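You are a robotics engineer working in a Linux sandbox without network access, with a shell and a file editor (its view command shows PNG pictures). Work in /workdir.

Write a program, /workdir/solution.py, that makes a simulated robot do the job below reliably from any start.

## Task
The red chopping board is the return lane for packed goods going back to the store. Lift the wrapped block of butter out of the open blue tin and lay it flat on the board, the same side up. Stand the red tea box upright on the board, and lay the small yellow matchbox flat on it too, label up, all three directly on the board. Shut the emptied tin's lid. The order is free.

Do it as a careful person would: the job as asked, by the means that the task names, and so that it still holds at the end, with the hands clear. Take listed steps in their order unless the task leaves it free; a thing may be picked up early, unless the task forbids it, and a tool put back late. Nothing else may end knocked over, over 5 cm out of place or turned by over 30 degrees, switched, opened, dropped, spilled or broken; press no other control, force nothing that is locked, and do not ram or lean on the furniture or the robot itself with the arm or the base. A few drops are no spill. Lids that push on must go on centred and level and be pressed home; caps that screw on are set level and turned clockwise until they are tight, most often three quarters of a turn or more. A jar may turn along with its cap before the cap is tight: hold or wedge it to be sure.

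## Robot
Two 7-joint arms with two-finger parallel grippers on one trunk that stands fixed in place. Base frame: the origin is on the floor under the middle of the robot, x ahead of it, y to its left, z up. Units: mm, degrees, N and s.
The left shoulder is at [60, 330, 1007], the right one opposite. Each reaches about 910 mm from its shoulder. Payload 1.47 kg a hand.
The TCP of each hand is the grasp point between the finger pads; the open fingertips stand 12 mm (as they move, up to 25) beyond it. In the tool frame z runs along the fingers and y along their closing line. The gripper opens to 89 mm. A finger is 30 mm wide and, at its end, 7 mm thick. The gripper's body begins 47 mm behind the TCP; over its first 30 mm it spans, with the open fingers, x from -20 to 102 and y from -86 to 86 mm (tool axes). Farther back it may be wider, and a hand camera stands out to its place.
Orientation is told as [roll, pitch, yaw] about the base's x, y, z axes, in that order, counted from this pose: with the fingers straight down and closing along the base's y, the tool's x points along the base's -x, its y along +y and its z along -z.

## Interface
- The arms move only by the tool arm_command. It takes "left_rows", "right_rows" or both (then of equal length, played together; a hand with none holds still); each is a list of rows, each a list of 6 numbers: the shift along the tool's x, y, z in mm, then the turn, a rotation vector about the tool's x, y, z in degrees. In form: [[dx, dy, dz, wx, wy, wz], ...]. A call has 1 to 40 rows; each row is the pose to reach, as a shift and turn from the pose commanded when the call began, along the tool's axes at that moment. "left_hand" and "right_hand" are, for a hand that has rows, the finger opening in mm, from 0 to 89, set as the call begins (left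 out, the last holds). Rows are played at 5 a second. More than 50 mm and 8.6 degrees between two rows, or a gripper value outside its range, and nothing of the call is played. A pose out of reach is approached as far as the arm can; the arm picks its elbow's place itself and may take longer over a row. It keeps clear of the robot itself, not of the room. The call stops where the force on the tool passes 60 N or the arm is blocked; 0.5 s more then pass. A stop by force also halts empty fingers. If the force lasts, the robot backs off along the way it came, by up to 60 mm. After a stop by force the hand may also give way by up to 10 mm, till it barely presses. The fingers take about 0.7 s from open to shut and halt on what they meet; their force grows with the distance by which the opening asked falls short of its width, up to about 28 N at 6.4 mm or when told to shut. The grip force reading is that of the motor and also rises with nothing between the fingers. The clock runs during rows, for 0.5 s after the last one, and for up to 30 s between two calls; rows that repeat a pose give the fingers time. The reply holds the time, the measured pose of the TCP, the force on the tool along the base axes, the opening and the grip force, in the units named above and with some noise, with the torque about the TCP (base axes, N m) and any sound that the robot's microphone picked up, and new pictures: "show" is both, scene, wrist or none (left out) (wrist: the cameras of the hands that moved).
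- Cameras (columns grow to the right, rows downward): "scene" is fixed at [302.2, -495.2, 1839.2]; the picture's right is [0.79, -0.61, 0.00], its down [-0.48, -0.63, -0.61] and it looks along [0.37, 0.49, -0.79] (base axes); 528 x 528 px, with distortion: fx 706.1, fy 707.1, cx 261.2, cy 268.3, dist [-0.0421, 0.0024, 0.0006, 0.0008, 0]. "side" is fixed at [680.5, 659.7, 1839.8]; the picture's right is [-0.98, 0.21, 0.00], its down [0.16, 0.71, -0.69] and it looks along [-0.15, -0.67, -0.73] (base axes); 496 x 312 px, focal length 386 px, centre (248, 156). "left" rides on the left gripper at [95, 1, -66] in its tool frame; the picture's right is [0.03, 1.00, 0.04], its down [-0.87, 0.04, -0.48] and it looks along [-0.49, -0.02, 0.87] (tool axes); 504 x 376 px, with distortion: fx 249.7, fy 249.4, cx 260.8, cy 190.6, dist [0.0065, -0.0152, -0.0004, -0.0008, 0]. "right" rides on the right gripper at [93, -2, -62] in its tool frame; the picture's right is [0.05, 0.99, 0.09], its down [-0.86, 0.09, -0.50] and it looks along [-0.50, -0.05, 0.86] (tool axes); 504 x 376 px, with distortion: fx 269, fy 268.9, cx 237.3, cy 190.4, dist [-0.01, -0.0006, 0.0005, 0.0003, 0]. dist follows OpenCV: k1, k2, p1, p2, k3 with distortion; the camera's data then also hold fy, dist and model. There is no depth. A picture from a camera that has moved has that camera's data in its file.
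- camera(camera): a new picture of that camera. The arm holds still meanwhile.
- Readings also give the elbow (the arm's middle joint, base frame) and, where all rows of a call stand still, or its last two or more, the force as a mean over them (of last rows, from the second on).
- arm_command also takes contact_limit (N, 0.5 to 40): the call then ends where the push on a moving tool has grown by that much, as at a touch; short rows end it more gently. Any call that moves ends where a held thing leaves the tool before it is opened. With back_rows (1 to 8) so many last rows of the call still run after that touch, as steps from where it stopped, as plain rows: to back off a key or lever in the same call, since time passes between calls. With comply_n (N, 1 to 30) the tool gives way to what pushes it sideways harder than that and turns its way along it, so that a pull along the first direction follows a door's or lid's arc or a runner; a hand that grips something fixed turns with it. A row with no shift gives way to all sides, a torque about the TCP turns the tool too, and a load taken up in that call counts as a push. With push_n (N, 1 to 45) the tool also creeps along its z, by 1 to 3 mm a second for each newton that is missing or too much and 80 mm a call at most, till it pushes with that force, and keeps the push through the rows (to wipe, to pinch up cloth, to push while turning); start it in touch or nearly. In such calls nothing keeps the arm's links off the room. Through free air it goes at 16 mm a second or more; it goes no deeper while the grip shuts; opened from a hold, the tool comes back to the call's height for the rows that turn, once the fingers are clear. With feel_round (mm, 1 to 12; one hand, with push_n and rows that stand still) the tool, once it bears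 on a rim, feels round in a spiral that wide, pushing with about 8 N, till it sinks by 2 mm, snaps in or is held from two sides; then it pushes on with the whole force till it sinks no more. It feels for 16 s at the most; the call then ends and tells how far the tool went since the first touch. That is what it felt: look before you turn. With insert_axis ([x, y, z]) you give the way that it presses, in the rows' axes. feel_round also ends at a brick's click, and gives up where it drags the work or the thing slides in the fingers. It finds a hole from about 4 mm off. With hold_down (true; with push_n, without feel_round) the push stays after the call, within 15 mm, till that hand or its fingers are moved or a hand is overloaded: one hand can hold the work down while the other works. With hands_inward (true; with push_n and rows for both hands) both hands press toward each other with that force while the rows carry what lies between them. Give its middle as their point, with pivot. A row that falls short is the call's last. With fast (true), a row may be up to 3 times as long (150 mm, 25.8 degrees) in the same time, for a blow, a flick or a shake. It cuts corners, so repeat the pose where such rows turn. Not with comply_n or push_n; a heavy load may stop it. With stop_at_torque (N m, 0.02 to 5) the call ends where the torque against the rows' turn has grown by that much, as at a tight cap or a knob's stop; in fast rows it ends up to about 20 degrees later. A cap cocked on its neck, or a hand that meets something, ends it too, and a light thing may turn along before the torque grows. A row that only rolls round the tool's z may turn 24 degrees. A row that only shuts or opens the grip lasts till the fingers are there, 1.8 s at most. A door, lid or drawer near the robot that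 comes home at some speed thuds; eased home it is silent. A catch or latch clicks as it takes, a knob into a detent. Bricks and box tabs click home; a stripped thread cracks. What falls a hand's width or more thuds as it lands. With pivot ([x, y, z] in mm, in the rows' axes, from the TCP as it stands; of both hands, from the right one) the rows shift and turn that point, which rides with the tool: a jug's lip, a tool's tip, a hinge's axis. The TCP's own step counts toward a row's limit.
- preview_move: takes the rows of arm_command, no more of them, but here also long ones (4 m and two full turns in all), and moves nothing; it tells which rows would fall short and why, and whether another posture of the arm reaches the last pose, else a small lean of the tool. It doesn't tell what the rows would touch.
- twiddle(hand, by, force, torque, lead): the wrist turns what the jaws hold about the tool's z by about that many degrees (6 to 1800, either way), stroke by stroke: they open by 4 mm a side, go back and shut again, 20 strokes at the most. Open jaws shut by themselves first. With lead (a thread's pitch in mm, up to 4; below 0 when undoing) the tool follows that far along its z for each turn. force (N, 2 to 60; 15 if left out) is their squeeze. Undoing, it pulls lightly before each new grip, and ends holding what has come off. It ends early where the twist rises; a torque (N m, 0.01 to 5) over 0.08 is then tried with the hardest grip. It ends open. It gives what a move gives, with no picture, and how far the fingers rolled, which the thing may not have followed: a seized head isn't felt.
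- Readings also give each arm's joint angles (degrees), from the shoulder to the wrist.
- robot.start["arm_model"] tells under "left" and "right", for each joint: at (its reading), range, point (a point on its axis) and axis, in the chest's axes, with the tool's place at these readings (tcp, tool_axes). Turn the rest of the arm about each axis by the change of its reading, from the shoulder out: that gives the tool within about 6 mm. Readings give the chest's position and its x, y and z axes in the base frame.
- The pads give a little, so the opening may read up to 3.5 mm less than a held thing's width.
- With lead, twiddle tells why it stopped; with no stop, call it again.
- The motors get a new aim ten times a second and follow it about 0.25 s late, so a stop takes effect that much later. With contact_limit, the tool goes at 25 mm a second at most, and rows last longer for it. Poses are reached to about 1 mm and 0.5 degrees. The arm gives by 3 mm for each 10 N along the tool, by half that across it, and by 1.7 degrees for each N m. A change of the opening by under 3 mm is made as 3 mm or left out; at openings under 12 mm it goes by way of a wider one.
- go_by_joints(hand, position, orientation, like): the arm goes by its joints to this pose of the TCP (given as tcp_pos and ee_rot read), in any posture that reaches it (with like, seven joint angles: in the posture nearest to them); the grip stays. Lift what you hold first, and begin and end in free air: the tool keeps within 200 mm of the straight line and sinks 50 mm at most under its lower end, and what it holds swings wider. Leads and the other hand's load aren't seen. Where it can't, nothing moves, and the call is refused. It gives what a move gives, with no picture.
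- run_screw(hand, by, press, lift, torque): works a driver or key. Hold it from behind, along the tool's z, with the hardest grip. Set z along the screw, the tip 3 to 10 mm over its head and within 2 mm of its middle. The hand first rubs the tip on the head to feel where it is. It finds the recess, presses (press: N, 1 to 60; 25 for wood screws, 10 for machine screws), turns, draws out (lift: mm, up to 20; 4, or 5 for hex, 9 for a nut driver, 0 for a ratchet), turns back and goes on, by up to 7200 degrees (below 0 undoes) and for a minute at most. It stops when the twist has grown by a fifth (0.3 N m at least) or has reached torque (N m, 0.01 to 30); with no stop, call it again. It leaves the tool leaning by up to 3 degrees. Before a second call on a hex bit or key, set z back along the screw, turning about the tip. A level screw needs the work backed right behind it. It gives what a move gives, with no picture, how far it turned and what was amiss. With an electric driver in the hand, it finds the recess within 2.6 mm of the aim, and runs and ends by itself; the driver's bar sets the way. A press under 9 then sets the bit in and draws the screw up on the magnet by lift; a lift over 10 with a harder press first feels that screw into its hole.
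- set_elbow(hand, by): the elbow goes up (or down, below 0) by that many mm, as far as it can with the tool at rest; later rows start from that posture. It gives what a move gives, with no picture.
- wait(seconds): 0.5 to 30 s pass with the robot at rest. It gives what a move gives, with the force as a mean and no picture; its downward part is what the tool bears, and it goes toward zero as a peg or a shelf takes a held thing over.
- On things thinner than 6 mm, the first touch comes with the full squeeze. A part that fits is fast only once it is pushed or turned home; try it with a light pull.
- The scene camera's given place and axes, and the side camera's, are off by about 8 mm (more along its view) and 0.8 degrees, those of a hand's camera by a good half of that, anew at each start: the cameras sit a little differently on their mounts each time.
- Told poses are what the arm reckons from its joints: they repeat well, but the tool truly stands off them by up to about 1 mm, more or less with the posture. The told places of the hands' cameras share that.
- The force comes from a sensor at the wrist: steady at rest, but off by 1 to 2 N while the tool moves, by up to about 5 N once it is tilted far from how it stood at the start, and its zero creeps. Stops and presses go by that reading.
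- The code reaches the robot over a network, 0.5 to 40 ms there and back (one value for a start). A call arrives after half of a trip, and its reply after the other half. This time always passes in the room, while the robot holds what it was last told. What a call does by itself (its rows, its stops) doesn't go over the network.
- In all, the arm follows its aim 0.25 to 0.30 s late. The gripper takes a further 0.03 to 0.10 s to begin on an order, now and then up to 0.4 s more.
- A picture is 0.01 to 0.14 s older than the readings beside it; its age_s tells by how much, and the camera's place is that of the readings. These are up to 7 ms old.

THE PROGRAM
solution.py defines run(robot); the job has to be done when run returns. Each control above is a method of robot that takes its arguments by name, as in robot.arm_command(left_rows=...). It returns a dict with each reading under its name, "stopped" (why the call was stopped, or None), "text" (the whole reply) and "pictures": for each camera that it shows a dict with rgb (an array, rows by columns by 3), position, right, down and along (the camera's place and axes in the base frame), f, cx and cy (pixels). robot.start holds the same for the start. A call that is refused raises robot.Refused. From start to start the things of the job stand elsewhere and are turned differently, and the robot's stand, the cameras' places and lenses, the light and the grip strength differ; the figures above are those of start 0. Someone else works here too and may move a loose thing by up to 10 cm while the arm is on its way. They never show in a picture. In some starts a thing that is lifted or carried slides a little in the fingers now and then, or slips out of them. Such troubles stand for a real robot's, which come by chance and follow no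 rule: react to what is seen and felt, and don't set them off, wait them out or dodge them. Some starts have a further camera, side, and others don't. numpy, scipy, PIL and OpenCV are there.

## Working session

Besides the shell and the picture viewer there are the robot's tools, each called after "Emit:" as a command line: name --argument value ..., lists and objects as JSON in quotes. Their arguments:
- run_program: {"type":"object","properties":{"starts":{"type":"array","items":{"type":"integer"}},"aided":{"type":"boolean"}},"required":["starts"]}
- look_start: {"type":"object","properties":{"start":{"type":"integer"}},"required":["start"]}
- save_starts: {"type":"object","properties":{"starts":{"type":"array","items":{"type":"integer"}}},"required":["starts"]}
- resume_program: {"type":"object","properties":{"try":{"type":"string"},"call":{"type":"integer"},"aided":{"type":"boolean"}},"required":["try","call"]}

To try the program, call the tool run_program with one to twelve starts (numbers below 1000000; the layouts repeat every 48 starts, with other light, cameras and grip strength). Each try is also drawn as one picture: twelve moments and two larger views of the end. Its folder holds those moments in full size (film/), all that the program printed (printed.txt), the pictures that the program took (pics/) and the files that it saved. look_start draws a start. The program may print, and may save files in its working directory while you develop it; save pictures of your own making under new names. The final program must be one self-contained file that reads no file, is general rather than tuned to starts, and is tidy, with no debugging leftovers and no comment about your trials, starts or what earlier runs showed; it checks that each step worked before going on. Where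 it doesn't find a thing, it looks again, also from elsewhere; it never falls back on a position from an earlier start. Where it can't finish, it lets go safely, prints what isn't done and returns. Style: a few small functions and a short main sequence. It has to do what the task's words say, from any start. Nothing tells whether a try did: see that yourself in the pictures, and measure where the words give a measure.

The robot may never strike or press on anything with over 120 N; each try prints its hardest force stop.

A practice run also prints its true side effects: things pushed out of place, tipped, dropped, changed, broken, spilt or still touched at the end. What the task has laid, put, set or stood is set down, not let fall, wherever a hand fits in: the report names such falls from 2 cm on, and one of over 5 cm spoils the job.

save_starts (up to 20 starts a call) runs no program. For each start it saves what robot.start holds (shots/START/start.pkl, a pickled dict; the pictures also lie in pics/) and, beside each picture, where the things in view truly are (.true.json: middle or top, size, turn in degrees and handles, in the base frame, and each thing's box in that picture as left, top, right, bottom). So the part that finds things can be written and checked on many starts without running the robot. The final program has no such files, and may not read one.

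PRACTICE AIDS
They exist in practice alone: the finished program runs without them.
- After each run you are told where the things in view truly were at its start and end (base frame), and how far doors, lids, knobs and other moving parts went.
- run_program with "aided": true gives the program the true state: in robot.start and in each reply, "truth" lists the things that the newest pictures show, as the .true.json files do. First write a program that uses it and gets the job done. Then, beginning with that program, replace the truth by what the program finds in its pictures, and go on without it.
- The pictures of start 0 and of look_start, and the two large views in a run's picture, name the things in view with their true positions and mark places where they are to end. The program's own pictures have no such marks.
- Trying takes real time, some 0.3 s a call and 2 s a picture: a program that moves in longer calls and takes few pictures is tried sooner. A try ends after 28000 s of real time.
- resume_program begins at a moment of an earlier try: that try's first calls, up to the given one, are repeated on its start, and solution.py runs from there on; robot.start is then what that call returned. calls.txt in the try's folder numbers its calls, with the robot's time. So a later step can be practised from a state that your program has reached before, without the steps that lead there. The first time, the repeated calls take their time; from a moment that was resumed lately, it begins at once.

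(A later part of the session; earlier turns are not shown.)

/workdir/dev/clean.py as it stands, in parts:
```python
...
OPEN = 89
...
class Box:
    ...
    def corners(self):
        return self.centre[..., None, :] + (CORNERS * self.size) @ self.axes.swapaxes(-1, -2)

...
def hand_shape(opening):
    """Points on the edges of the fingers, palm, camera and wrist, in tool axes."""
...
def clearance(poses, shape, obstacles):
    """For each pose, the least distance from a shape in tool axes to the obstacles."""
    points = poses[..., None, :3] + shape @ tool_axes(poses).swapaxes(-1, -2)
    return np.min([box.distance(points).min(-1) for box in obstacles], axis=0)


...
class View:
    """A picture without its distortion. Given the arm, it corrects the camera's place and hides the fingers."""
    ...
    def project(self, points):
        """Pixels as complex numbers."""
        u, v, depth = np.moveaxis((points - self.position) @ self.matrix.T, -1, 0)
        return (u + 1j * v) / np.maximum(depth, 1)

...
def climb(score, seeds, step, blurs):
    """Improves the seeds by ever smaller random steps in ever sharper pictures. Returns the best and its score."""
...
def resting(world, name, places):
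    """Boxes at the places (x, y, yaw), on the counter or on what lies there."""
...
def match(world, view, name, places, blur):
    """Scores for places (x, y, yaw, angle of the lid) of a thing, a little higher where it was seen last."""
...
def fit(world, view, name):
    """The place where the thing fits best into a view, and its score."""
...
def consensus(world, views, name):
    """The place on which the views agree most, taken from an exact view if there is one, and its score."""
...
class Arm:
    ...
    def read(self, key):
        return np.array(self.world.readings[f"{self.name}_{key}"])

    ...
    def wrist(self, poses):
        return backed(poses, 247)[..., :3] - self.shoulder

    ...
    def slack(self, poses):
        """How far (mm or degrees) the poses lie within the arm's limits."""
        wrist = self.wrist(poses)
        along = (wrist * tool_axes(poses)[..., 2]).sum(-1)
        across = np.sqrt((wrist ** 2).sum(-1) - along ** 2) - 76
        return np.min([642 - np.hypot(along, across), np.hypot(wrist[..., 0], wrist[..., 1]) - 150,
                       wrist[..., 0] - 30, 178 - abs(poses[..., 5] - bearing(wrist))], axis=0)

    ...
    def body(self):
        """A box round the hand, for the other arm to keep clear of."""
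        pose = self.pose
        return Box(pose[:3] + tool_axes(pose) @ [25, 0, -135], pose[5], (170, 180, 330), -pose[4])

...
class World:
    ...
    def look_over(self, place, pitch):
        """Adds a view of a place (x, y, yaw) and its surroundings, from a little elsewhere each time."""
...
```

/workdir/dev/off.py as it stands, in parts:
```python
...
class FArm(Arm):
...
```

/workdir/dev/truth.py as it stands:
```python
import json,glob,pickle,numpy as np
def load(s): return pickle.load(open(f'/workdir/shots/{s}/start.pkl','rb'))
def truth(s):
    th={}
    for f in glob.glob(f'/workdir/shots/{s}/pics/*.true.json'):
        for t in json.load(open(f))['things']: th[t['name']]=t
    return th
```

View /tmp/ends.png

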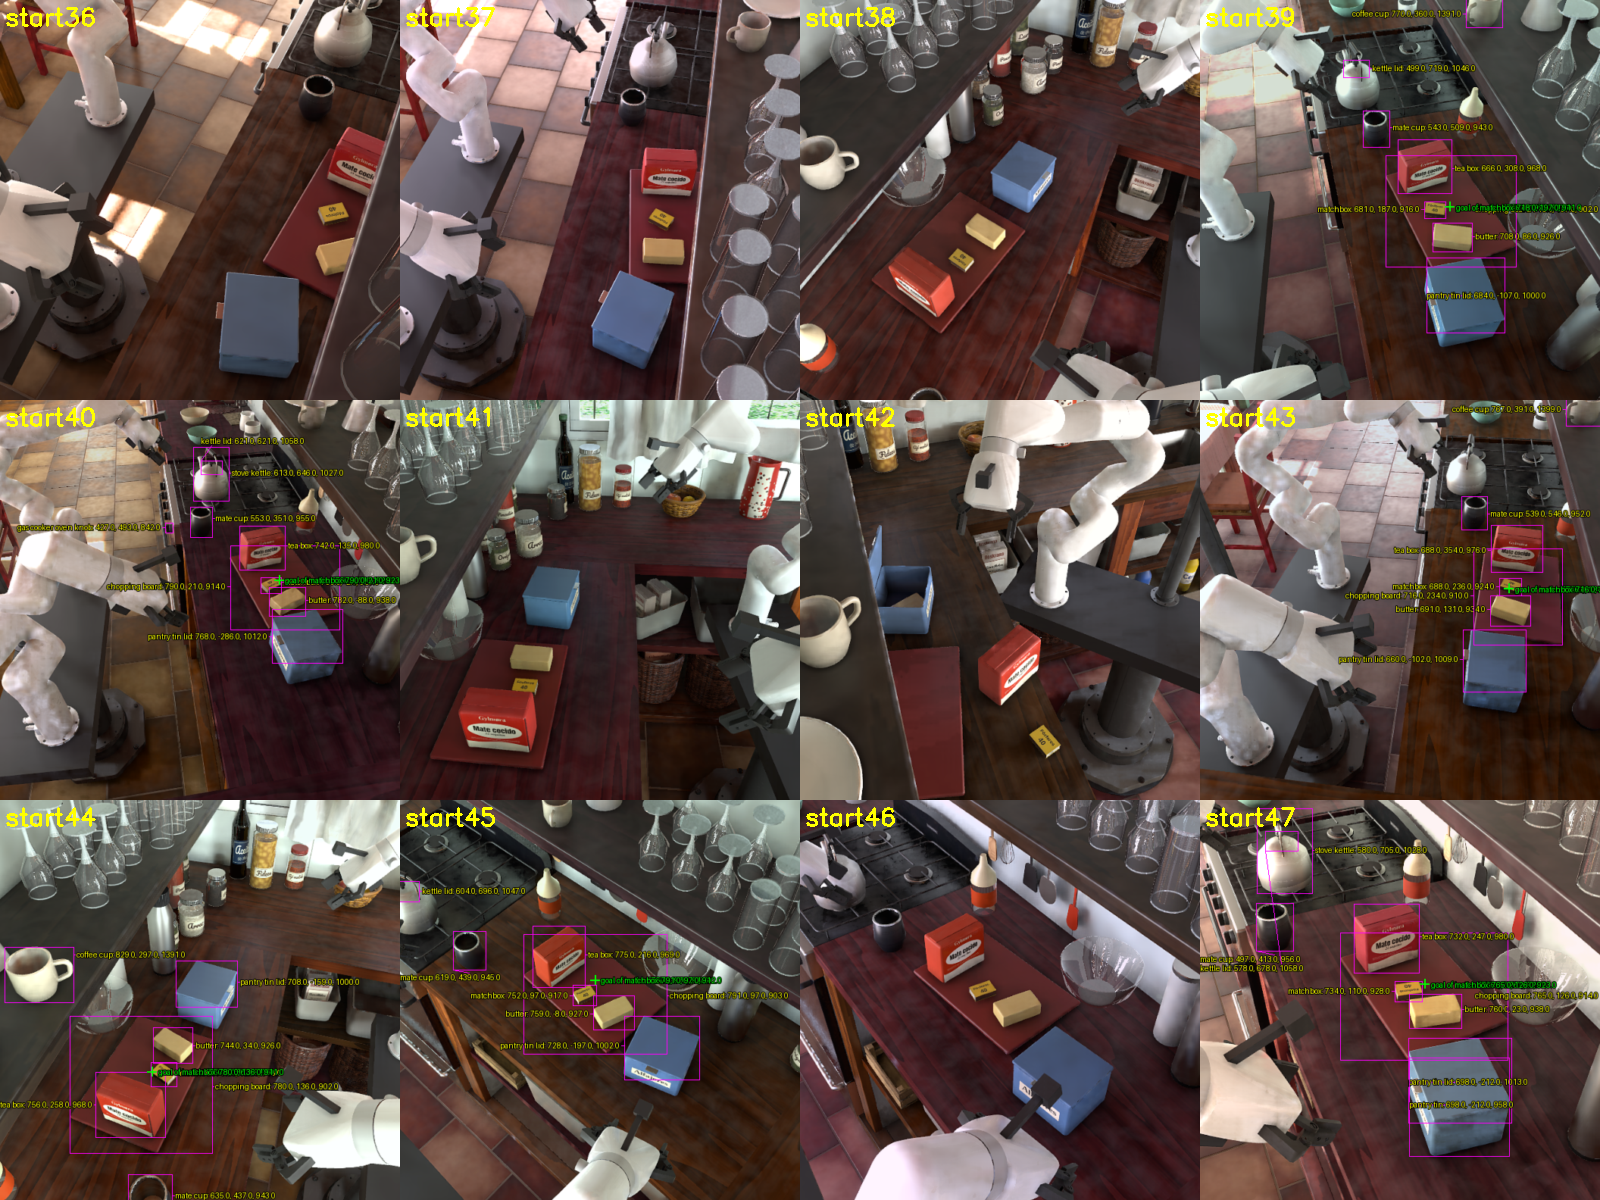

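View /workdir/runs/110_start42/film.png

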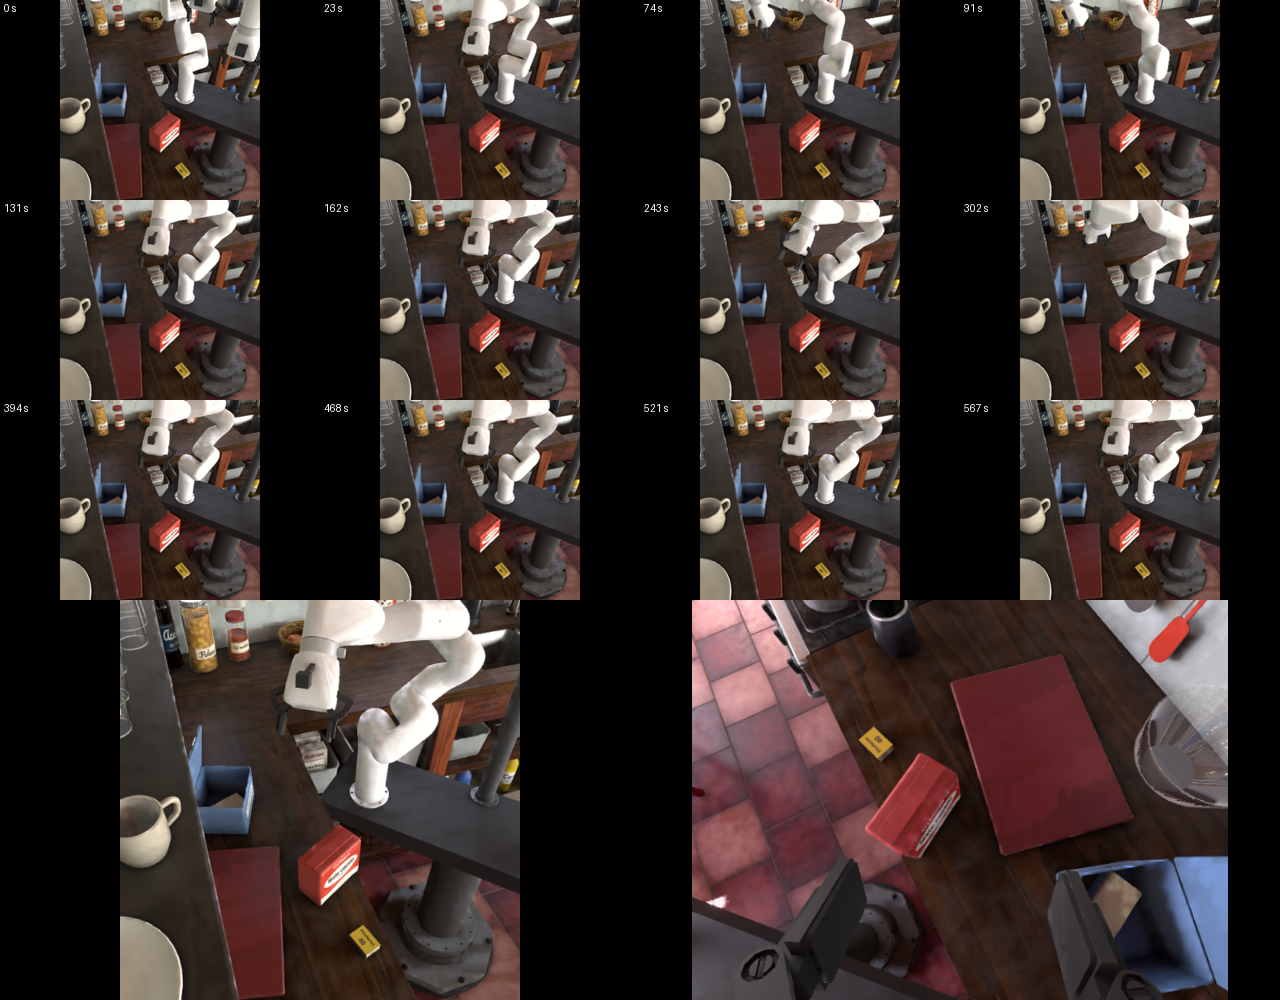

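```bash
cd /workdir/dev; cat a3.py; cat ../runs/110_start42/pics/011_right.json; cat > r42.py <<'E'
import sys,glob,json,numpy as np,cv2,types
from PIL import Image
import clean as S
np.set_printoptions(precision=1,suppress=True,linewidth=200)
d='/workdir/runs/110_start42/pics/'
def load(f):
    p=json.load(open(f[:-4]+'.json')); p['rgb']=np.array(Image.open(f).convert('RGB')); return p
fs=sorted(glob.glob(d+'*.png'))[4:26]
w=S.World(types.SimpleNamespace(start={}))
ims=[]
for f in fs:
    p=load(f); v=S.View(p); o=f[len(d):]
    im=p['rgb'][...,::-1].copy()
    for n in('tin','board'):
        pl,s=S.fit(w,v,n); o+=' %s %s %.2f'%(n,pl[:3],s)
        c=v.project(S.resting(w,n,pl).corners())
        for a,b in S.EDGES: cv2.line(im,(int(c[a].real),int(c[a].imag)),(int(c[b].real),int(c[b].imag)),(0,255,0),1)
    o+=' true %.2f'%S.climb(lambda x,b:S.match(w,v,'board',x,b),np.array([[700,-403,123,0.]]*10),np.array([1,1,.3,0]),(5,2.5,1))[1]
    print(o); cv2.putText(im,f[len(d):],(5,25),0,0.8,(0,255,255),2); ims.append(cv2.resize(im,(400,300)))
cv2.imwrite('m0.png',np.vstack([np.hstack(ims[i:i+4]) for i in range(0,12,4)]))
E
python r42.py
```

```text
from data import *
import multiprocessing as mp
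exec(open(os.environ.get('SRC','/workdir/dev/clean.py')).read())
class R:
    Refused=KeyError
def go(d):
    L=loadlog(d); n0=sum(e[0]=='start' for e in L)
    if n0<3: return ''
    B=boxes(L[2*n0+3][4])
    r=R(); r.start=dict(L[0][5],pictures={e[1]:e[2] for e in L[:n0]})
    w=World(r); it=iter(L[n0:]); cnt=[0]
    def pic(c): 
        e=next(it); w.readings=e[5]; return e[2]
    w.picture=pic
    def look(*a):
        e=L[2*n0+cnt[0]]; cnt[0]+=1
        w.views.append(w.arms[e[1]=='right'].look())
    w.look_over=look
    try: w.survey()
    except Trouble as t: return f'{d} TROUBLE {t}'
    o=f'{d} looks {cnt[0]}'
    for n in ('tin','board','tea box','matchbox','cup'):
        if n not in B or n not in w.things: o+=f' {n}:{n in B}/{n in w.things}'; continue
        b=w.things[n]; e=np.linalg.norm((b.centre-B[n].centre)[:2]); y=wrap(b.yaw-B[n].yaw,360 if n=='tin' else 180)*(n!='cup')
        if e>8 or abs(y)>6: o+=f' {n}: {e:.0f}mm {y:.0f}deg'
    if abs(w.things['lid'].pitch-B['lid'].pitch)>8: o+=' lid %.0f/%.0f'%(w.things['lid'].pitch,B['lid'].pitch)
    return o
if __name__=='__main__':
    D=sys.argv[1:] or [p.split('/')[-2] for p in sorted(glob.glob('/workdir/runs/08[5-9]*/log.pkl')+glob.glob('/workdir/runs/090*/log.pkl'))]
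    with mp.Pool(2) as pool: O=pool.map(go,D,1)
    print(len(O)); print('\n'.join(o for o in O if o and not o.endswith('looks 4')))
{"position": [200.8, 191.4, 1378.3], "right": [0.9668, -0.2549, -0.0179], "down": [-0.2305, -0.8396, -0.4919], "along": [0.1104, 0.4796, -0.8705], "f": 244.6, "cx": 254.8, "cy": 190.7, "fy": 244.4, "dist": [0.0046, -0.0016, -0.0013, -0.0003, 0], "model": "radial", "age_s": 0.031}001_scene.png tin [ 454.2 -559.5  -61.2] 0.69 board [ 637.1 -293.9  -44.4] 0.32 true 0.27
002_right.png tin [ 436.3 -575.2  -63.6] 0.73 board [ 682.5 -401.5  -57.5] 0.58 true 0.58
003_left.png tin [840.6 261.7  39.7] 0.54 board [ 692.1 -387.7  -59.4] 0.28 true 0.26
004_side.png tin [ 454.  -579.9  -63.5] 0.86 board [ 612.3 -283.2   27.1] 0.26 true 0.17
011_right.png tin [0. 0. 0.] 0.00 board [351.5 853.5 135.4] 0.52 true 0.00
015_left.png tin [246.4 371.9  63.3] 0.35 board [ 456.7 1098.9  -11.3] 0.33 true 0.00
018_left.png tin [192.2 339.1  20.9] 0.39 board [ 432.9 1044.8  -12.3] 0.44 true 0.00
022_right.png tin [ 17.6 133.4 108.6] 0.06 board [407.1 317.7 134.8] 0.35 true 0.00
025_right.png tin [ 487.1 -692.4  -67.3] 0.63 board [ 684.9 -409.1  -57.7] 0.57 true 0.57
029_left.png tin [119.  114.9  82.1] 0.31 board [450.5 307.9 -43.7] 0.27 true 0.00
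033_right.png tin [898.3 123.6  31. ] 0.12 board [553.2 218.7 -42.2] 0.35 true 0.00
036_right.png tin [ 440.3 -586.6  -63.7] 0.66 board [ 695.7 -407.6  -58.2] 0.44 true 0.44
039_scene.png tin [ 454.5 -559.4  -61. ] 0.69 board [ 560.7 -289.6   45. ] 0.29 true 0.27
040_right.png tin [ 432.3 -552.5  -63.4] 0.51 board [ 692.2 -397.6  -57.7] 0.63 true 0.63
041_left.png tin [858.6 120.1  46.6] 0.57 board [506.4 403.9 135.2] 0.20 true 0.21
042_side.png tin [ 454.1 -579.7  -64. ] 0.86 board [ 611.9 -284.    26.6] 0.26 true 0.17
045_right.png tin [  0.5 573.4  97.5] 0.16 board [ 504.7 1033.4   -5.5] 0.50 true 0.00
048_right.png tin [ 440.7 -586.9  -64.1] 0.69 board [ 694.7 -408.4  -58. ] 0.46 true 0.46
054_left.png tin [ 58.1 309.7 122.2] 0.40 board [445.6 479.3 136.7] 0.30 true 0.00
061_right.png tin [ 381.6 -418.2  -64.2] 0.35 board [450.2 -64.5  86.8] 0.26 true 0.00
068_left.png tin [766.5 254.2   9.4] 0.43 board [476.4 453.  136.2] 0.29 true 0.00
075_right.png tin [ 442.7 -588.2  -62.2] 0.54 board [ 694.6 -405.9  -57.8] 0.55 true 0.55
```

View /workdir/dev/m0.png

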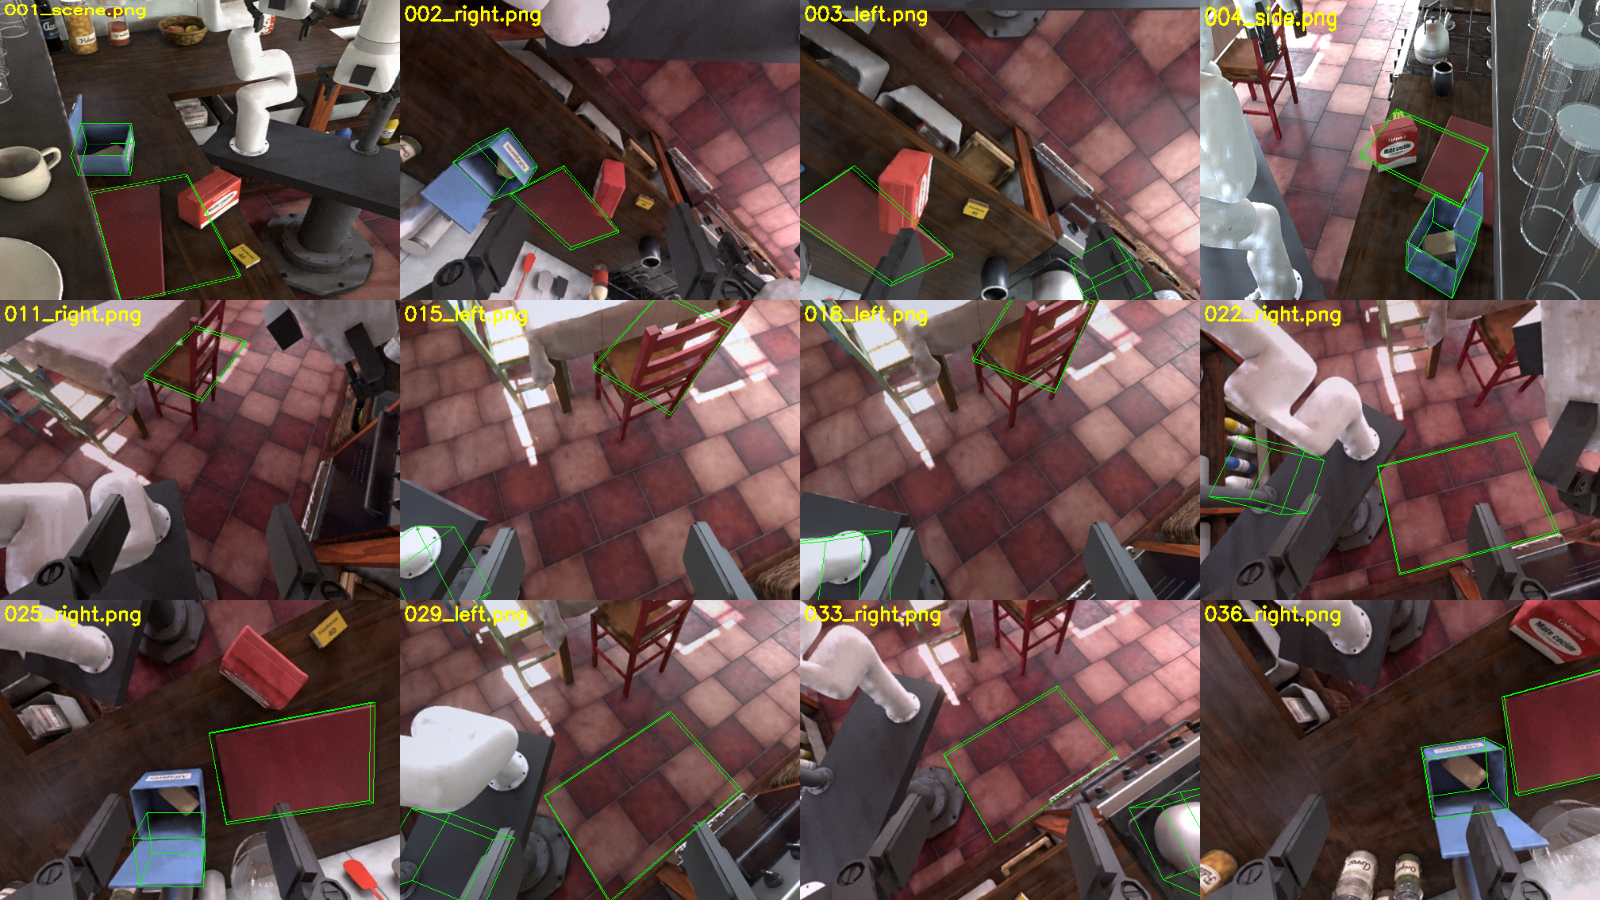

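```bash
cd /workdir/dev; head -16 ../runs/110_start42/calls.txt; cat t3.py | head -60; cat data.py | head -50
```

```text
1 0.0 s camera
2 0.1 s camera
3 0.2 s camera
4 0.3 s camera
5 7.0 s arm_command
6 9.4 s arm_command
7 15.1 s arm_command
8 16.1 s arm_command
9 16.1 s camera
10 23.2 s arm_command
11 28.2 s arm_command
12 28.2 s camera
13 32.0 s arm_command
14 32.0 s camera
15 38.2 s arm_command
16 42.6 s arm_command
# kinematic dry run of the plans on the saved layouts
exec(open('/workdir/dev/off.py').read())
_pd=put_down; out=[]
def put_down(world,arm,name,hold,h):
    _pd(world,arm,name,hold,h); out.append('%s:%s%.0f%s'%(name[0],arm.name[0].upper(),hold[4],np.round(world.things['board'].local(world.things[name].centre)[:2]).astype(int)))
_c=FArm.command
def cmd(s,poses,**o):
    _c(s,poses,**o); wr=s.wrist(poses); s.minx=min(getattr(s,'minx',999),wr[:,0].min())
FArm.command=cmd
def go(st):
    w=mkworld(st); t0=time.time(); out.clear(); out.append('yaw %.0f'%w.things['tin'].yaw)
    try:
        tin=w.things['tin']; b=w.things['butter']; w.things['butter']=Box(tin.point(0,0,-28),tin.yaw+np.copysign(39,wrap(b.yaw-tin.yaw,180)),b.size)
        for n in ('tea box','matchbox','butter'): step=n; bring_to_board(w,n)
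        out.append('pull %.0f'%np.linalg.norm(w.things['tin'].centre-w.tin_home.centre))
        step='lid'; shut_lid(w); out.append('press %.0f'%w.pp); step='back'; push_tin_back(w); step='park'
        for a in w.arms: a.park()
    except Trouble as e: out.append('TROUBLE %s %s'%(step,e))
    return ' '.join([str(st),*out,'rows %d minx %s %.0fs'%(w.rows,[int(getattr(a,'minx',999)) for a in w.arms],time.time()-t0)])
with mp.Pool(2) as pool:
    for o in pool.imap(go,list(map(int,sys.argv[1:])) or [s for s in range(36) if s!=7]): print(o,flush=True)
import os; os.environ["OMP_NUM_THREADS"]=os.environ["OPENBLAS_NUM_THREADS"]="1"
import sys,glob,os; sys.path.insert(0,'/workdir/dev')
from truth import *; from logs import *; from mont import mont
exec(open('/workdir/src/a_geo.py').read())
def boxes(K):
    B={}
    if 'pantry tin lid' in K:
        L=K['pantry tin lid']; yaw=float(bearing(np.array(L['axis']))-90); B['tin']=Box(np.array(L['pivot'])-65*direction(yaw)-52*UP,yaw,SIZES['tin'],name="tin"); B['lid']=lid_box(B['tin'],L['now'])
    for n,m in {'board':'chopping board','cup':'mate cup','tea box':'tea box','matchbox':'matchbox','butter':'butter'}.items():
        if m in K: B[n]=Box(np.array(K[m]['centre'],float),wrap(K[m].get('yaw',0),180),SIZES[n])
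    return B
def shots():
    for s in range(36):
        st=load(s); B=boxes(truth(s))
        for c,p in st['pictures'].items(): yield f's{s}',c,p,B,st
LOGS='022_start0 024_start1 024_start2 024_start10 024_start11 024_start19 024_start31 028_start20 028_start25 028_start27'.split()
def logged(logs=LOGS):
    for d in logs:
        for i,e in enumerate(loadlog(d)):
            if e[0]!='start': yield f'{d}:{i}',e[1],e[2],boxes(e[4]),e[5]
def draw(view,p,items,crop=None):
    lens=np.array([[p["f"],0,p["cx"]],[0,p.get("fy",p["f"]),p["cy"]],UP])
    im=cv2.undistort(np.ascontiguousarray(p['rgb'][...,::-1]),lens,np.array(p.get('dist',[0.]*5)))
    k=2; im=cv2.resize(im,None,fx=k,fy=k,interpolation=cv2.INTER_CUBIC)
    for b,col in items:
        if b is None: continue
        P=b.edge_points().reshape(12,-1,3); px=(view.project(P)+0.5+0.5j)*k-0.5-0.5j; ok=(P-view.position)@np.array(p['along'])>10
        for e,o in zip(px,ok):
            if o.sum()>1: cv2.polylines(im,[np.int32(np.c_[e[o].real,e[o].imag]*16)],False,col,1,cv2.LINE_AA,4)
    if crop is not None:
        c=view.project(crop[0])*k; r=int(crop[1]*k); im=cv2.getRectSubPix(im,(r*8//3,2*r),(float(np.clip(c.real,0,im.shape[1]-1)),float(np.clip(c.imag,0,im.shape[0]-1))))
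    return im
```

Emit:
save_starts --starts '[36,37,38,39,40,41,42,43,44,45,46,47]'

```text
shots/36: start.pkl, pics/000_scene.true.json, pics/000_right.true.json, pics/000_left.true.json, pics/000_side.true.json
shots/37: start.pkl, pics/000_scene.true.json, pics/000_right.true.json, pics/000_left.true.json, pics/000_side.true.json
shots/38: start.pkl, pics/000_scene.true.json, pics/000_right.true.json, pics/000_left.true.json, pics/000_side.true.json
shots/39: start.pkl, pics/000_scene.true.json, pics/000_right.true.json, pics/000_left.true.json, pics/000_side.true.json
shots/40: start.pkl, pics/000_scene.true.json, pics/000_right.true.json, pics/000_left.true.json, pics/000_side.true.json
shots/41: start.pkl, pics/000_scene.true.json, pics/000_right.true.json, pics/000_left.true.json, pics/000_side.true.json
shots/42: start.pkl, pics/000_scene.true.json, pics/000_right.true.json, pics/000_left.true.json, pics/000_side.true.json
shots/43: start.pkl, pics/000_scene.true.json, pics/000_right.true.json, pics/000_left.true.json, pics/000_side.true.json
shots/44: start.pkl, pics/000_scene.true.json, pics/000_right.true.json, pics/000_left.true.json, pics/000_side.true.json
shots/45: start.pkl, pics/000_scene.true.json, pics/000_right.true.json, pics/000_left.true.json, pics/000_side.true.json
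shots/46: start.pkl, pics/000_scene.true.json, pics/000_right.true.json, pics/000_left.true.json, pics/000_side.true.json
shots/47: start.pkl, pics/000_scene.true.json, pics/000_right.true.json, pics/000_left.true.json, pics/000_side.true.json
```

```bash
cd /workdir/dev; cat off.py; cat truth.py | head -20; ls ../runs/110_start42/pics/*.png | head -16; cat > r43.py <<'E'
from data import *
exec(open('/workdir/dev/clean.py').read())
np.set_printoptions(precision=1,suppress=True,linewidth=200)
class R: Refused=KeyError
for s in range(48):
    r=R(); r.start=load(s); w=World(r)
    print(s,*[(a.pose,round(float(a.slack(a.pose))),a.wrist(a.pose)) for a in w.arms])
E
python r43.py | sed 's/array//g' | tail -14
```

```text
import os; os.environ["OMP_NUM_THREADS"]=os.environ["OPENBLAS_NUM_THREADS"]="1"
import sys,time,multiprocessing as mp; sys.path.insert(0,'/workdir/dev')
from truth import *
src=''.join(open('/workdir/src/'+f).read() for f in ('a_geo.py','b_see.py','c_arm.py','b_world.py','d_carry.py','e_tin.py','f_butter.py','g_main.py'))
open('/tmp/all.py','w').write(src)
exec(compile(src,'/tmp/all.py','exec')); exec(open('/workdir/dev/aid.py').read())
cv2.setNumThreads(1)
def say(*a): pass
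class FArm(Arm):
    pose=None
    def command(s,poses,**o):
        s.pose=poses[-1].copy(); s.world.rows+=len(poses)
        if 'contact_limit' in o: s.world.clicked=True; s.world.pp=poses[-1][4]
    def feel(s,goal,limit=3):
        d=20 if s.load is not None else 0
        s.pose=shifted(goal,UP*d); return d
    def read(s,k): return {'grip_width':s.opening+2,'gripper_force':10,'ft_force':np.zeros(3)}[k]
    def look(s): return None
    def raise_elbow(s): pass
    def grip_force(s): return 11
def mkworld(s):
    class R: pass
    r=R(); r.start=load(s); r.Refused=KeyError; r.start['truth']=list(truth(s).values()); spy=Spy(r); w=World(spy)
    for n in ('board','tin','lid','butter','tea box','matchbox','cup'):
        if spy.box(n) is not None: w.things[n]=spy.box(n)
    b=w.things['board']; b.yaw=w.things['tin'].yaw+wrap(b.yaw-w.things['tin'].yaw,180)
    w.counter=b.centre[2]-6; w.rows=0; poses=[a.pose for a in w.arms]
    w.arms=[FArm(w,'left'),FArm(w,'right')]
    for a,p in zip(w.arms,poses): a.pose=p
    w.locate=lambda *a:0; w.views=[View(p) for p in r.start['pictures'].values()]; w.locate_all(); w.views=[]
    return w
import json,glob,pickle,numpy as np
def load(s): return pickle.load(open(f'/workdir/shots/{s}/start.pkl','rb'))
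def truth(s):
    th={}
    for f in glob.glob(f'/workdir/shots/{s}/pics/*.true.json'):
        for t in json.load(open(f))['things']: th[t['name']]=t
    return th
../runs/110_start42/pics/000_left.png
../runs/110_start42/pics/000_right.png
../runs/110_start42/pics/000_scene.png
../runs/110_start42/pics/000_side.png
../runs/110_start42/pics/001_scene.png
../runs/110_start42/pics/002_right.png
../runs/110_start42/pics/003_left.png
../runs/110_start42/pics/004_side.png
../runs/110_start42/pics/011_right.png
../runs/110_start42/pics/015_left.png
../runs/110_start42/pics/018_left.png
../runs/110_start42/pics/022_right.png
../runs/110_start42/pics/025_right.png
../runs/110_start42/pics/029_left.png
../runs/110_start42/pics/033_right.png
../runs/110_start42/pics/036_right.png
34 (([ 358.7,  157.7, 1252.4,    0.1,    0.1, -179.8]), 28, ([ 299.1, -172.7,  492.4])) (([ 366.8, -137.8, 1253. ,    0. ,    0. ,  180. ]), 30, ([306.8, 192.2, 493. ]))
35 (([ 348.9,  178.1, 1253.1,   -0.1,    0.1, -180. ]), 26, ([ 289.3, -151.5,  493.1])) (([ 298.3, -116. , 1302.9,    0. ,    0. ,  180. ]), 40, ([238.3, 214. , 542.9]))
36 (([ 310.8,   78.8, 1283.1,    0. ,    0. , -180. ]), 43, ([ 250.8, -251.2,  523.1])) (([ 312. , -236.7, 1257.1,    0. ,    0. ,  179.9]), 18, ([252. ,  93.3, 497.1]))
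37 (([ 303.1,  103.4, 1291.6,    0. ,    0. , -180. ]), 41, ([ 243.1, -226.6,  531.6])) (([ 339.6, -194.7, 1248.6,    0. ,    0. ,  180. ]), 24, ([279.6, 135.3, 488.6]))
38 (([ 312. ,   74. , 1252.5,    0. ,    0. , -179.9]), 44, ([ 252. , -256. ,  492.5])) (([ 332.3, -207.5, 1252. ,    0. ,    0. ,  179.9]), 22, ([272.3, 122.5, 492. ]))
39 (([ 288.2,  139.6, 1294.8,    0. ,    0. , -180. ]), 38, ([ 228.2, -190.4,  534.8])) (([ 292.3, -130.4, 1316.3,    0. ,    0. ,  180. ]), 39, ([232.3, 199.6, 556.3]))
40 (([ 311.7,   72.9, 1258.4,    0. ,    0. , -180. ]), 44, ([ 251.7, -257.1,  498.4])) (([ 235.5, -565.4, 1258.7,    0. ,    0. , -180. ]), 51, ([ 175.5, -235.4,  498.7]))
41 (([ 314.7,   63.5, 1270.2,    0. ,   -0.1, -180. ]), 44, ([ 254.3, -266.5,  510.2])) (([ 337.1, -199.3, 1279.3,    0. ,   -0.1,  180. ]), 23, ([276.7, 130.7, 519.3]))
42 (([ 316.1,  -50.5, 1269.1,    0. ,    0. , -180. ]), 5, ([ 256.1, -380.5,  509.1])) (([ 192.4, -256.2, 1348.8,    0.1,    0. ,  179.9]), 1, ([132.4,  73.4, 588.8]))
43 (([ 263.1,  182.5, 1332.4,   -0.1,    0. , -180.2]), 34, ([ 203.1, -147.1,  572.4])) (([ 298.4, -501.5, 1254.8,    0. ,    0. , -180. ]), 34, ([ 238.4, -171.5,  494.8]))
44 (([ 307.3,   92.9, 1279. ,    0. ,    0.1, -179.9]), 42, ([ 247.7, -237.1,  519. ])) (([ 365.2, -141.8, 1246.6,    0.1,    0. ,  179.9]), 30, ([305.2, 187.8, 486.6]))
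45 (([ 284. ,  148. , 1300.1,    0. ,    0. , -180. ]), 37, ([ 224. , -182. ,  540.1])) (([ 302.9, -103.9, 1296.1,    0. ,   -0.2,  180.1]), 41, ([242. , 226.1, 536.1]))
46 (([ 333.2,  205.9, 1255.9,    0. ,    0. , -180. ]), 22, ([ 273.2, -124.1,  495.9])) (([ 285.7, -517.5, 1255.6,    0. ,    0. , -180. ]), 38, ([ 225.7, -187.5,  495.6]))
47 (([ 305.1,   97.7, 1258.8,    0. ,    0. , -180. ]), 41, ([ 245.1, -232.3,  498.8])) (([ 268.8, -174.8, 1332.5,   -0.1,   -0.1,  179.9]), 35, ([208.4, 155.6, 572.5]))
```

```bash
cd /workdir/dev; python r43.py | sed 's/array//g' | awk '{print}' | head -34 | cut -c1-190; cat > r44.py <<'E'
exec(open('/workdir/dev/off.py').read())
import traceback
class R: Refused=KeyError
def fresh(s):
    r=R(); r.start=load(s); w=World(r); w.rows=0; poses=[a.pose for a in w.arms]
    w.arms=[FArm(w,'left'),FArm(w,'right')]
    for a,p in zip(w.arms,poses): a.pose=p
    return w
w=fresh(42)
views=[View(p) for p in w.robot.start['pictures'].values()]
place,sc=consensus(w,views,'tin'); print(place,sc)
print([clearance(a.pose,hand_shape(OPEN),[b.body()]) for a,b in (w.arms,w.arms[::-1])])
for i in range(4):
    w=fresh(42)
    try: w.look_over(place,27); print('ok',[a.pose for a in w.arms])
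    except Trouble as e: print(e,[a.pose for a in w.arms])
E
python r44.py
```

```text
0 (([ 307.1,   89.7, 1252.6,   -0.1,    0. , -180. ]), 42, ([ 247.1, -239.9,  492.6])) (([ 329.5, -210.9, 1252.9,    0. ,   -0.2,  180. ]), 22, ([268.6, 119.1, 492.9]))
1 (([ 214.2,  237.9, 1327.7,   -0.1,    0. , -180.1]), 29, ([154.2, -91.7, 567.7])) (([ 326.8, -329.9, 1228.8,   -0.1,    0. ,  180. ]), -2, ([266.8,   0.5, 468.8]))
2 (([ 242.5,  307.3, 1304.4,    0. ,    0. , -180.1]), 5, ([182.5, -22.7, 544.4])) (([ 320. ,   16.6, 1246.8,    0. ,    0. ,  179.9]), 38, ([260. , 346.6, 486.8]))
3 (([ 459.4,   57.4, 1246.8,   -0.1,   -0.1, -180. ]), 8, ([ 399. , -272.2,  486.8])) (([ 274.8, -164.9, 1312.3,    0. ,    0. ,  180. ]), 36, ([214.8, 165.1, 552.3]))
4 (([ 358.7,  156.5, 1255.4,    0. ,    0. , -180.1]), 28, ([ 298.7, -173.5,  495.4])) (([ 350.6, -176.4, 1255.6,    0. ,   -0.1,  180. ]), 26, ([290.2, 153.6, 495.6]))
5 (([ 301.7,  108.1, 1293.4,    0. ,    0. , -180. ]), 41, ([ 241.7, -221.9,  533.4])) (([ 341.4, -192.5, 1242.1,    0. ,    0. ,  180. ]), 24, ([281.4, 137.5, 482.1]))
6 (([ 216.4,  325.9, 1312.8,    0. ,    0. ,  180. ]), -4, ([156.4,  -4.1, 552.8])) (([ 326.8, -329.7, 1229.5,    0.1,    0. ,  180. ]), -2, ([266.8,  -0.1, 469.5]))
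7 (([ 320.3,  -12.8, 1248.2,    0. ,    0. , -180. ]), 39, ([ 260.3, -342.8,  488.2])) (([ 261. , -381.7, 1248.4,   -0.2,    0.1, -180.1]), 12, ([201.4, -50.8, 488.4]))
8 (([ 355.9,  162.6, 1250.6,    0. ,    0. , -180. ]), 27, ([ 295.9, -167.4,  490.6])) (([ 283. , -149.3, 1290.5,    0. ,    0. ,  180. ]), 37, ([223. , 180.7, 530.5]))
9 (([ 367. ,  137.4, 1250.6,    0. ,    0. , -180. ]), 30, ([ 307. , -192.6,  490.6])) (([ 317.7, -228.7, 1249.9,    0. ,   -0.1,  180. ]), 19, ([257.3, 101.3, 489.9]))
10 (([ 316.2,   52.1, 1289.6,   -0.1,    0. , -179.9]), 33, ([ 256.2, -277.5,  529.6])) (([ 314.4, -234.7, 1279.9,   -0.1,    0.1,  179.9]), 19, ([254.8,  95.7, 519.9]))
11 (([ 364.5,  144.3, 1247.2,    0. ,   -0.1, -179.9]), 30, ([ 304.1, -185.7,  487.2])) (([ 364.1, -143.8, 1247.2,    0. ,    0. ,  180. ]), 29, ([304.1, 186.2, 487.2]))
12 (([ 289.3,  138.4, 1294.8,    0. ,    0. , -180. ]), 38, ([ 229.3, -191.6,  534.8])) (([ 284.9, -518.6, 1256.8,    0. ,    0. , -180. ]), 38, ([ 224.9, -188.6,  496.8]))
13 (([ 305.9,   95.9, 1257.4,    0. ,    0. , -180. ]), 42, ([ 245.9, -234.1,  497.4])) (([ 320.9, -225.1, 1257.8,   -0.1,   -0.2,  179.9]), 20, ([260. , 105.3, 497.8]))
14 (([ 320. ,  -19.1, 1255.7,    0. ,    0. , -180. ]), 30, ([ 260. , -349.1,  495.7])) (([ 298.2, -353.4, 1296.1,    0. ,    0.2, -180. ]), 4, ([239.1, -23.4, 536.1]))
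15 (([ 306.5,   93.2, 1271.1,    0. ,   -0.1, -180. ]), 42, ([ 246.1, -236.8,  511.1])) (([ 299.6, -114.1, 1293.7,    0. ,    0. ,  180. ]), 40, ([239.6, 215.9, 533.7]))
16 (([ 365. ,  141.3, 1248.8,    0. ,    0. , -180. ]), 30, ([ 305. , -188.7,  488.8])) (([ 368.2, -133.4, 1248.9,    0. ,   -0.1,  180. ]), 31, ([307.8, 196.6, 488.9]))
17 (([ 299.8,  112.5, 1256.3,    0. ,    0. , -180. ]), 40, ([ 239.8, -217.5,  496.3])) (([ 272.6, -168. , 1322.4,   -0.1,    0. ,  180.1]), 35, ([212.6, 162.4, 562.4]))
18 (([ 358.1,  157.9, 1242.4,    0. ,    0.3, -180. ]), 28, ([ 299.4, -172.1,  482.4])) (([ 329.6, -211.1, 1268. ,    0. ,    0. ,  180.1]), 22, ([269.6, 118.9, 508. ]))
19 (([ 319.6,  -21.4, 1250. ,    0.1,    0. , -179.9]), 33, ([ 259.6, -351.8,  490. ])) (([ 182.2, -263.6, 1335.3,    0. ,    0. ,  180.1]), -11, ([122.2,  66.4, 575.3]))
20 (([ 309.3,   83.6, 1259.2,    0. ,    0.1, -180. ]), 43, ([ 249.7, -246.4,  499.2])) (([ 351.9, -171.2, 1260. ,    0.1,    0. ,  180. ]), 26, ([291.9, 158.4, 500. ]))
21 (([ 301.2,  109.6, 1254. ,    0. ,    0.1, -180. ]), 40, ([ 241.6, -220.4,  494. ])) (([ 363.2, -146.9, 1254.2,    0. ,   -0.1,  180. ]), 29, ([302.8, 183.1, 494.2]))
22 (([ 358.7,  157.4, 1248.9,    0. ,    0. , -180. ]), 28, ([ 298.7, -172.6,  488.9])) (([ 352.2, -171.7, 1248.9,    0. ,    0. ,  179.9]), 27, ([292.2, 158.3, 488.9]))
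23 (([ 356.3,  162.4, 1256.9,    0. ,    0. , -180. ]), 27, ([ 296.3, -167.6,  496.9])) (([ 281.5, -153. , 1281.8,    0.1,   -0.1,  180. ]), 37, ([221.1, 176.6, 521.8]))
24 (([ 301.5,  107.5, 1280.1,    0. ,    0. , -180. ]), 41, ([ 241.5, -222.5,  520.1])) (([ 342.7, -189.2, 1256. ,    0. ,    0. ,  180. ]), 24, ([282.7, 140.8, 496. ]))
25 (([ 369.5,  129.7, 1251.4,    0. ,    0. , -180. ]), 31, ([ 309.5, -200.3,  491.4])) (([ 325.8, -217. , 1251.4,    0. ,   -0.1,  179.9]), 21, ([265.4, 113. , 491.4]))
26 (([ 312.3,   71.4, 1243.2,    0. ,    0. , -179.9]), 44, ([ 252.3, -258.6,  483.2])) (([ 254.7, -194.1, 1320.3,   -0.1,    0. ,  180. ]), 33, ([194.7, 136.3, 560.3]))
27 (([ 348.8,  177.9, 1259.4,    0. ,    0. , -180. ]), 26, ([ 288.8, -152.1,  499.4])) (([ 307.3,  -90.3, 1259.8,   -0.1,   -0.1,  180. ]), 42, ([246.9, 240.1, 499.8]))
28 (([ 308.2,   84.8, 1250. ,    0. ,    0. , -180.1]), 43, ([ 248.2, -245.2,  490. ])) (([ 285.2, -145.4, 1312. ,    0.2,    0. ,  179.9]), 37, ([225.2, 183.7, 552. ]))
29 (([ 306.5,   92. , 1255.1,    0. ,    0.1, -180. ]), 42, ([ 246.9, -238. ,  495.1])) (([ 330.2, -211.1, 1254.8,   -0.1,    0. ,  180. ]), 22, ([270.2, 119.3, 494.8]))
30 (([ 305. ,   98.1, 1250.5,    0. ,    0. , -180. ]), 41, ([ 245. , -231.9,  490.5])) (([ 258.2, -190.1, 1334.6,    0. ,    0. ,  180.1]), 33, ([198.2, 139.9, 574.6]))
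31 (([ 318. ,  -41.2, 1249.7,    0.1,    0. , -179.9]), 24, ([ 258. , -371.6,  489.7])) (([ 267.1, -377.7, 1301.7,    0. ,    0. , -180. ]), 11, ([207.1, -47.7, 541.7]))
32 (([ 339.8,  195. , 1244.1,    0. ,    0. , -180. ]), 24, ([ 279.8, -135. ,  484.1])) (([ 306.9,  -92.2, 1278.6,    0. ,    0. ,  180. ]), 42, ([246.9, 237.8, 518.6]))
33 (([ 343.6,  187.9, 1270.4,    0.2,   -0.1, -180.2]), 25, ([ 283.2, -143. ,  510.4])) (([ 361.8, -151. , 1248.7,    0. ,    0. ,  179.9]), 29, ([301.8, 179. , 488.7]))
[ 454.  -579.9  -63.6   80.2] 0.8587062160944172
[np.float64(49.2088907172471), np.float64(32.39856726379183)]
no clear way for the right hand [array([ 430.,  350., 1240.,    0.,   45.,  -15.]), array([ 192.4, -256.2, 1348.8,    0.1,    0. ,  179.9])]
ok [array([ 430.,  350., 1240.,    0.,   45.,  -15.]), array([ 368.8, -256.8, 1271. ,    0. ,   60.4,  -75.2])]
no clear way for the right hand [array([ 430.,  350., 1240.,    0.,   45.,  -15.]), array([ 192.4, -256.2, 1348.8,    0.1,    0. ,  179.9])]
no clear way for the right hand [array([ 430.,  350., 1240.,    0.,   45.,  -15.]), array([ 192.4, -256.2, 1348.8,    0.1,    0. ,  179.9])]
```

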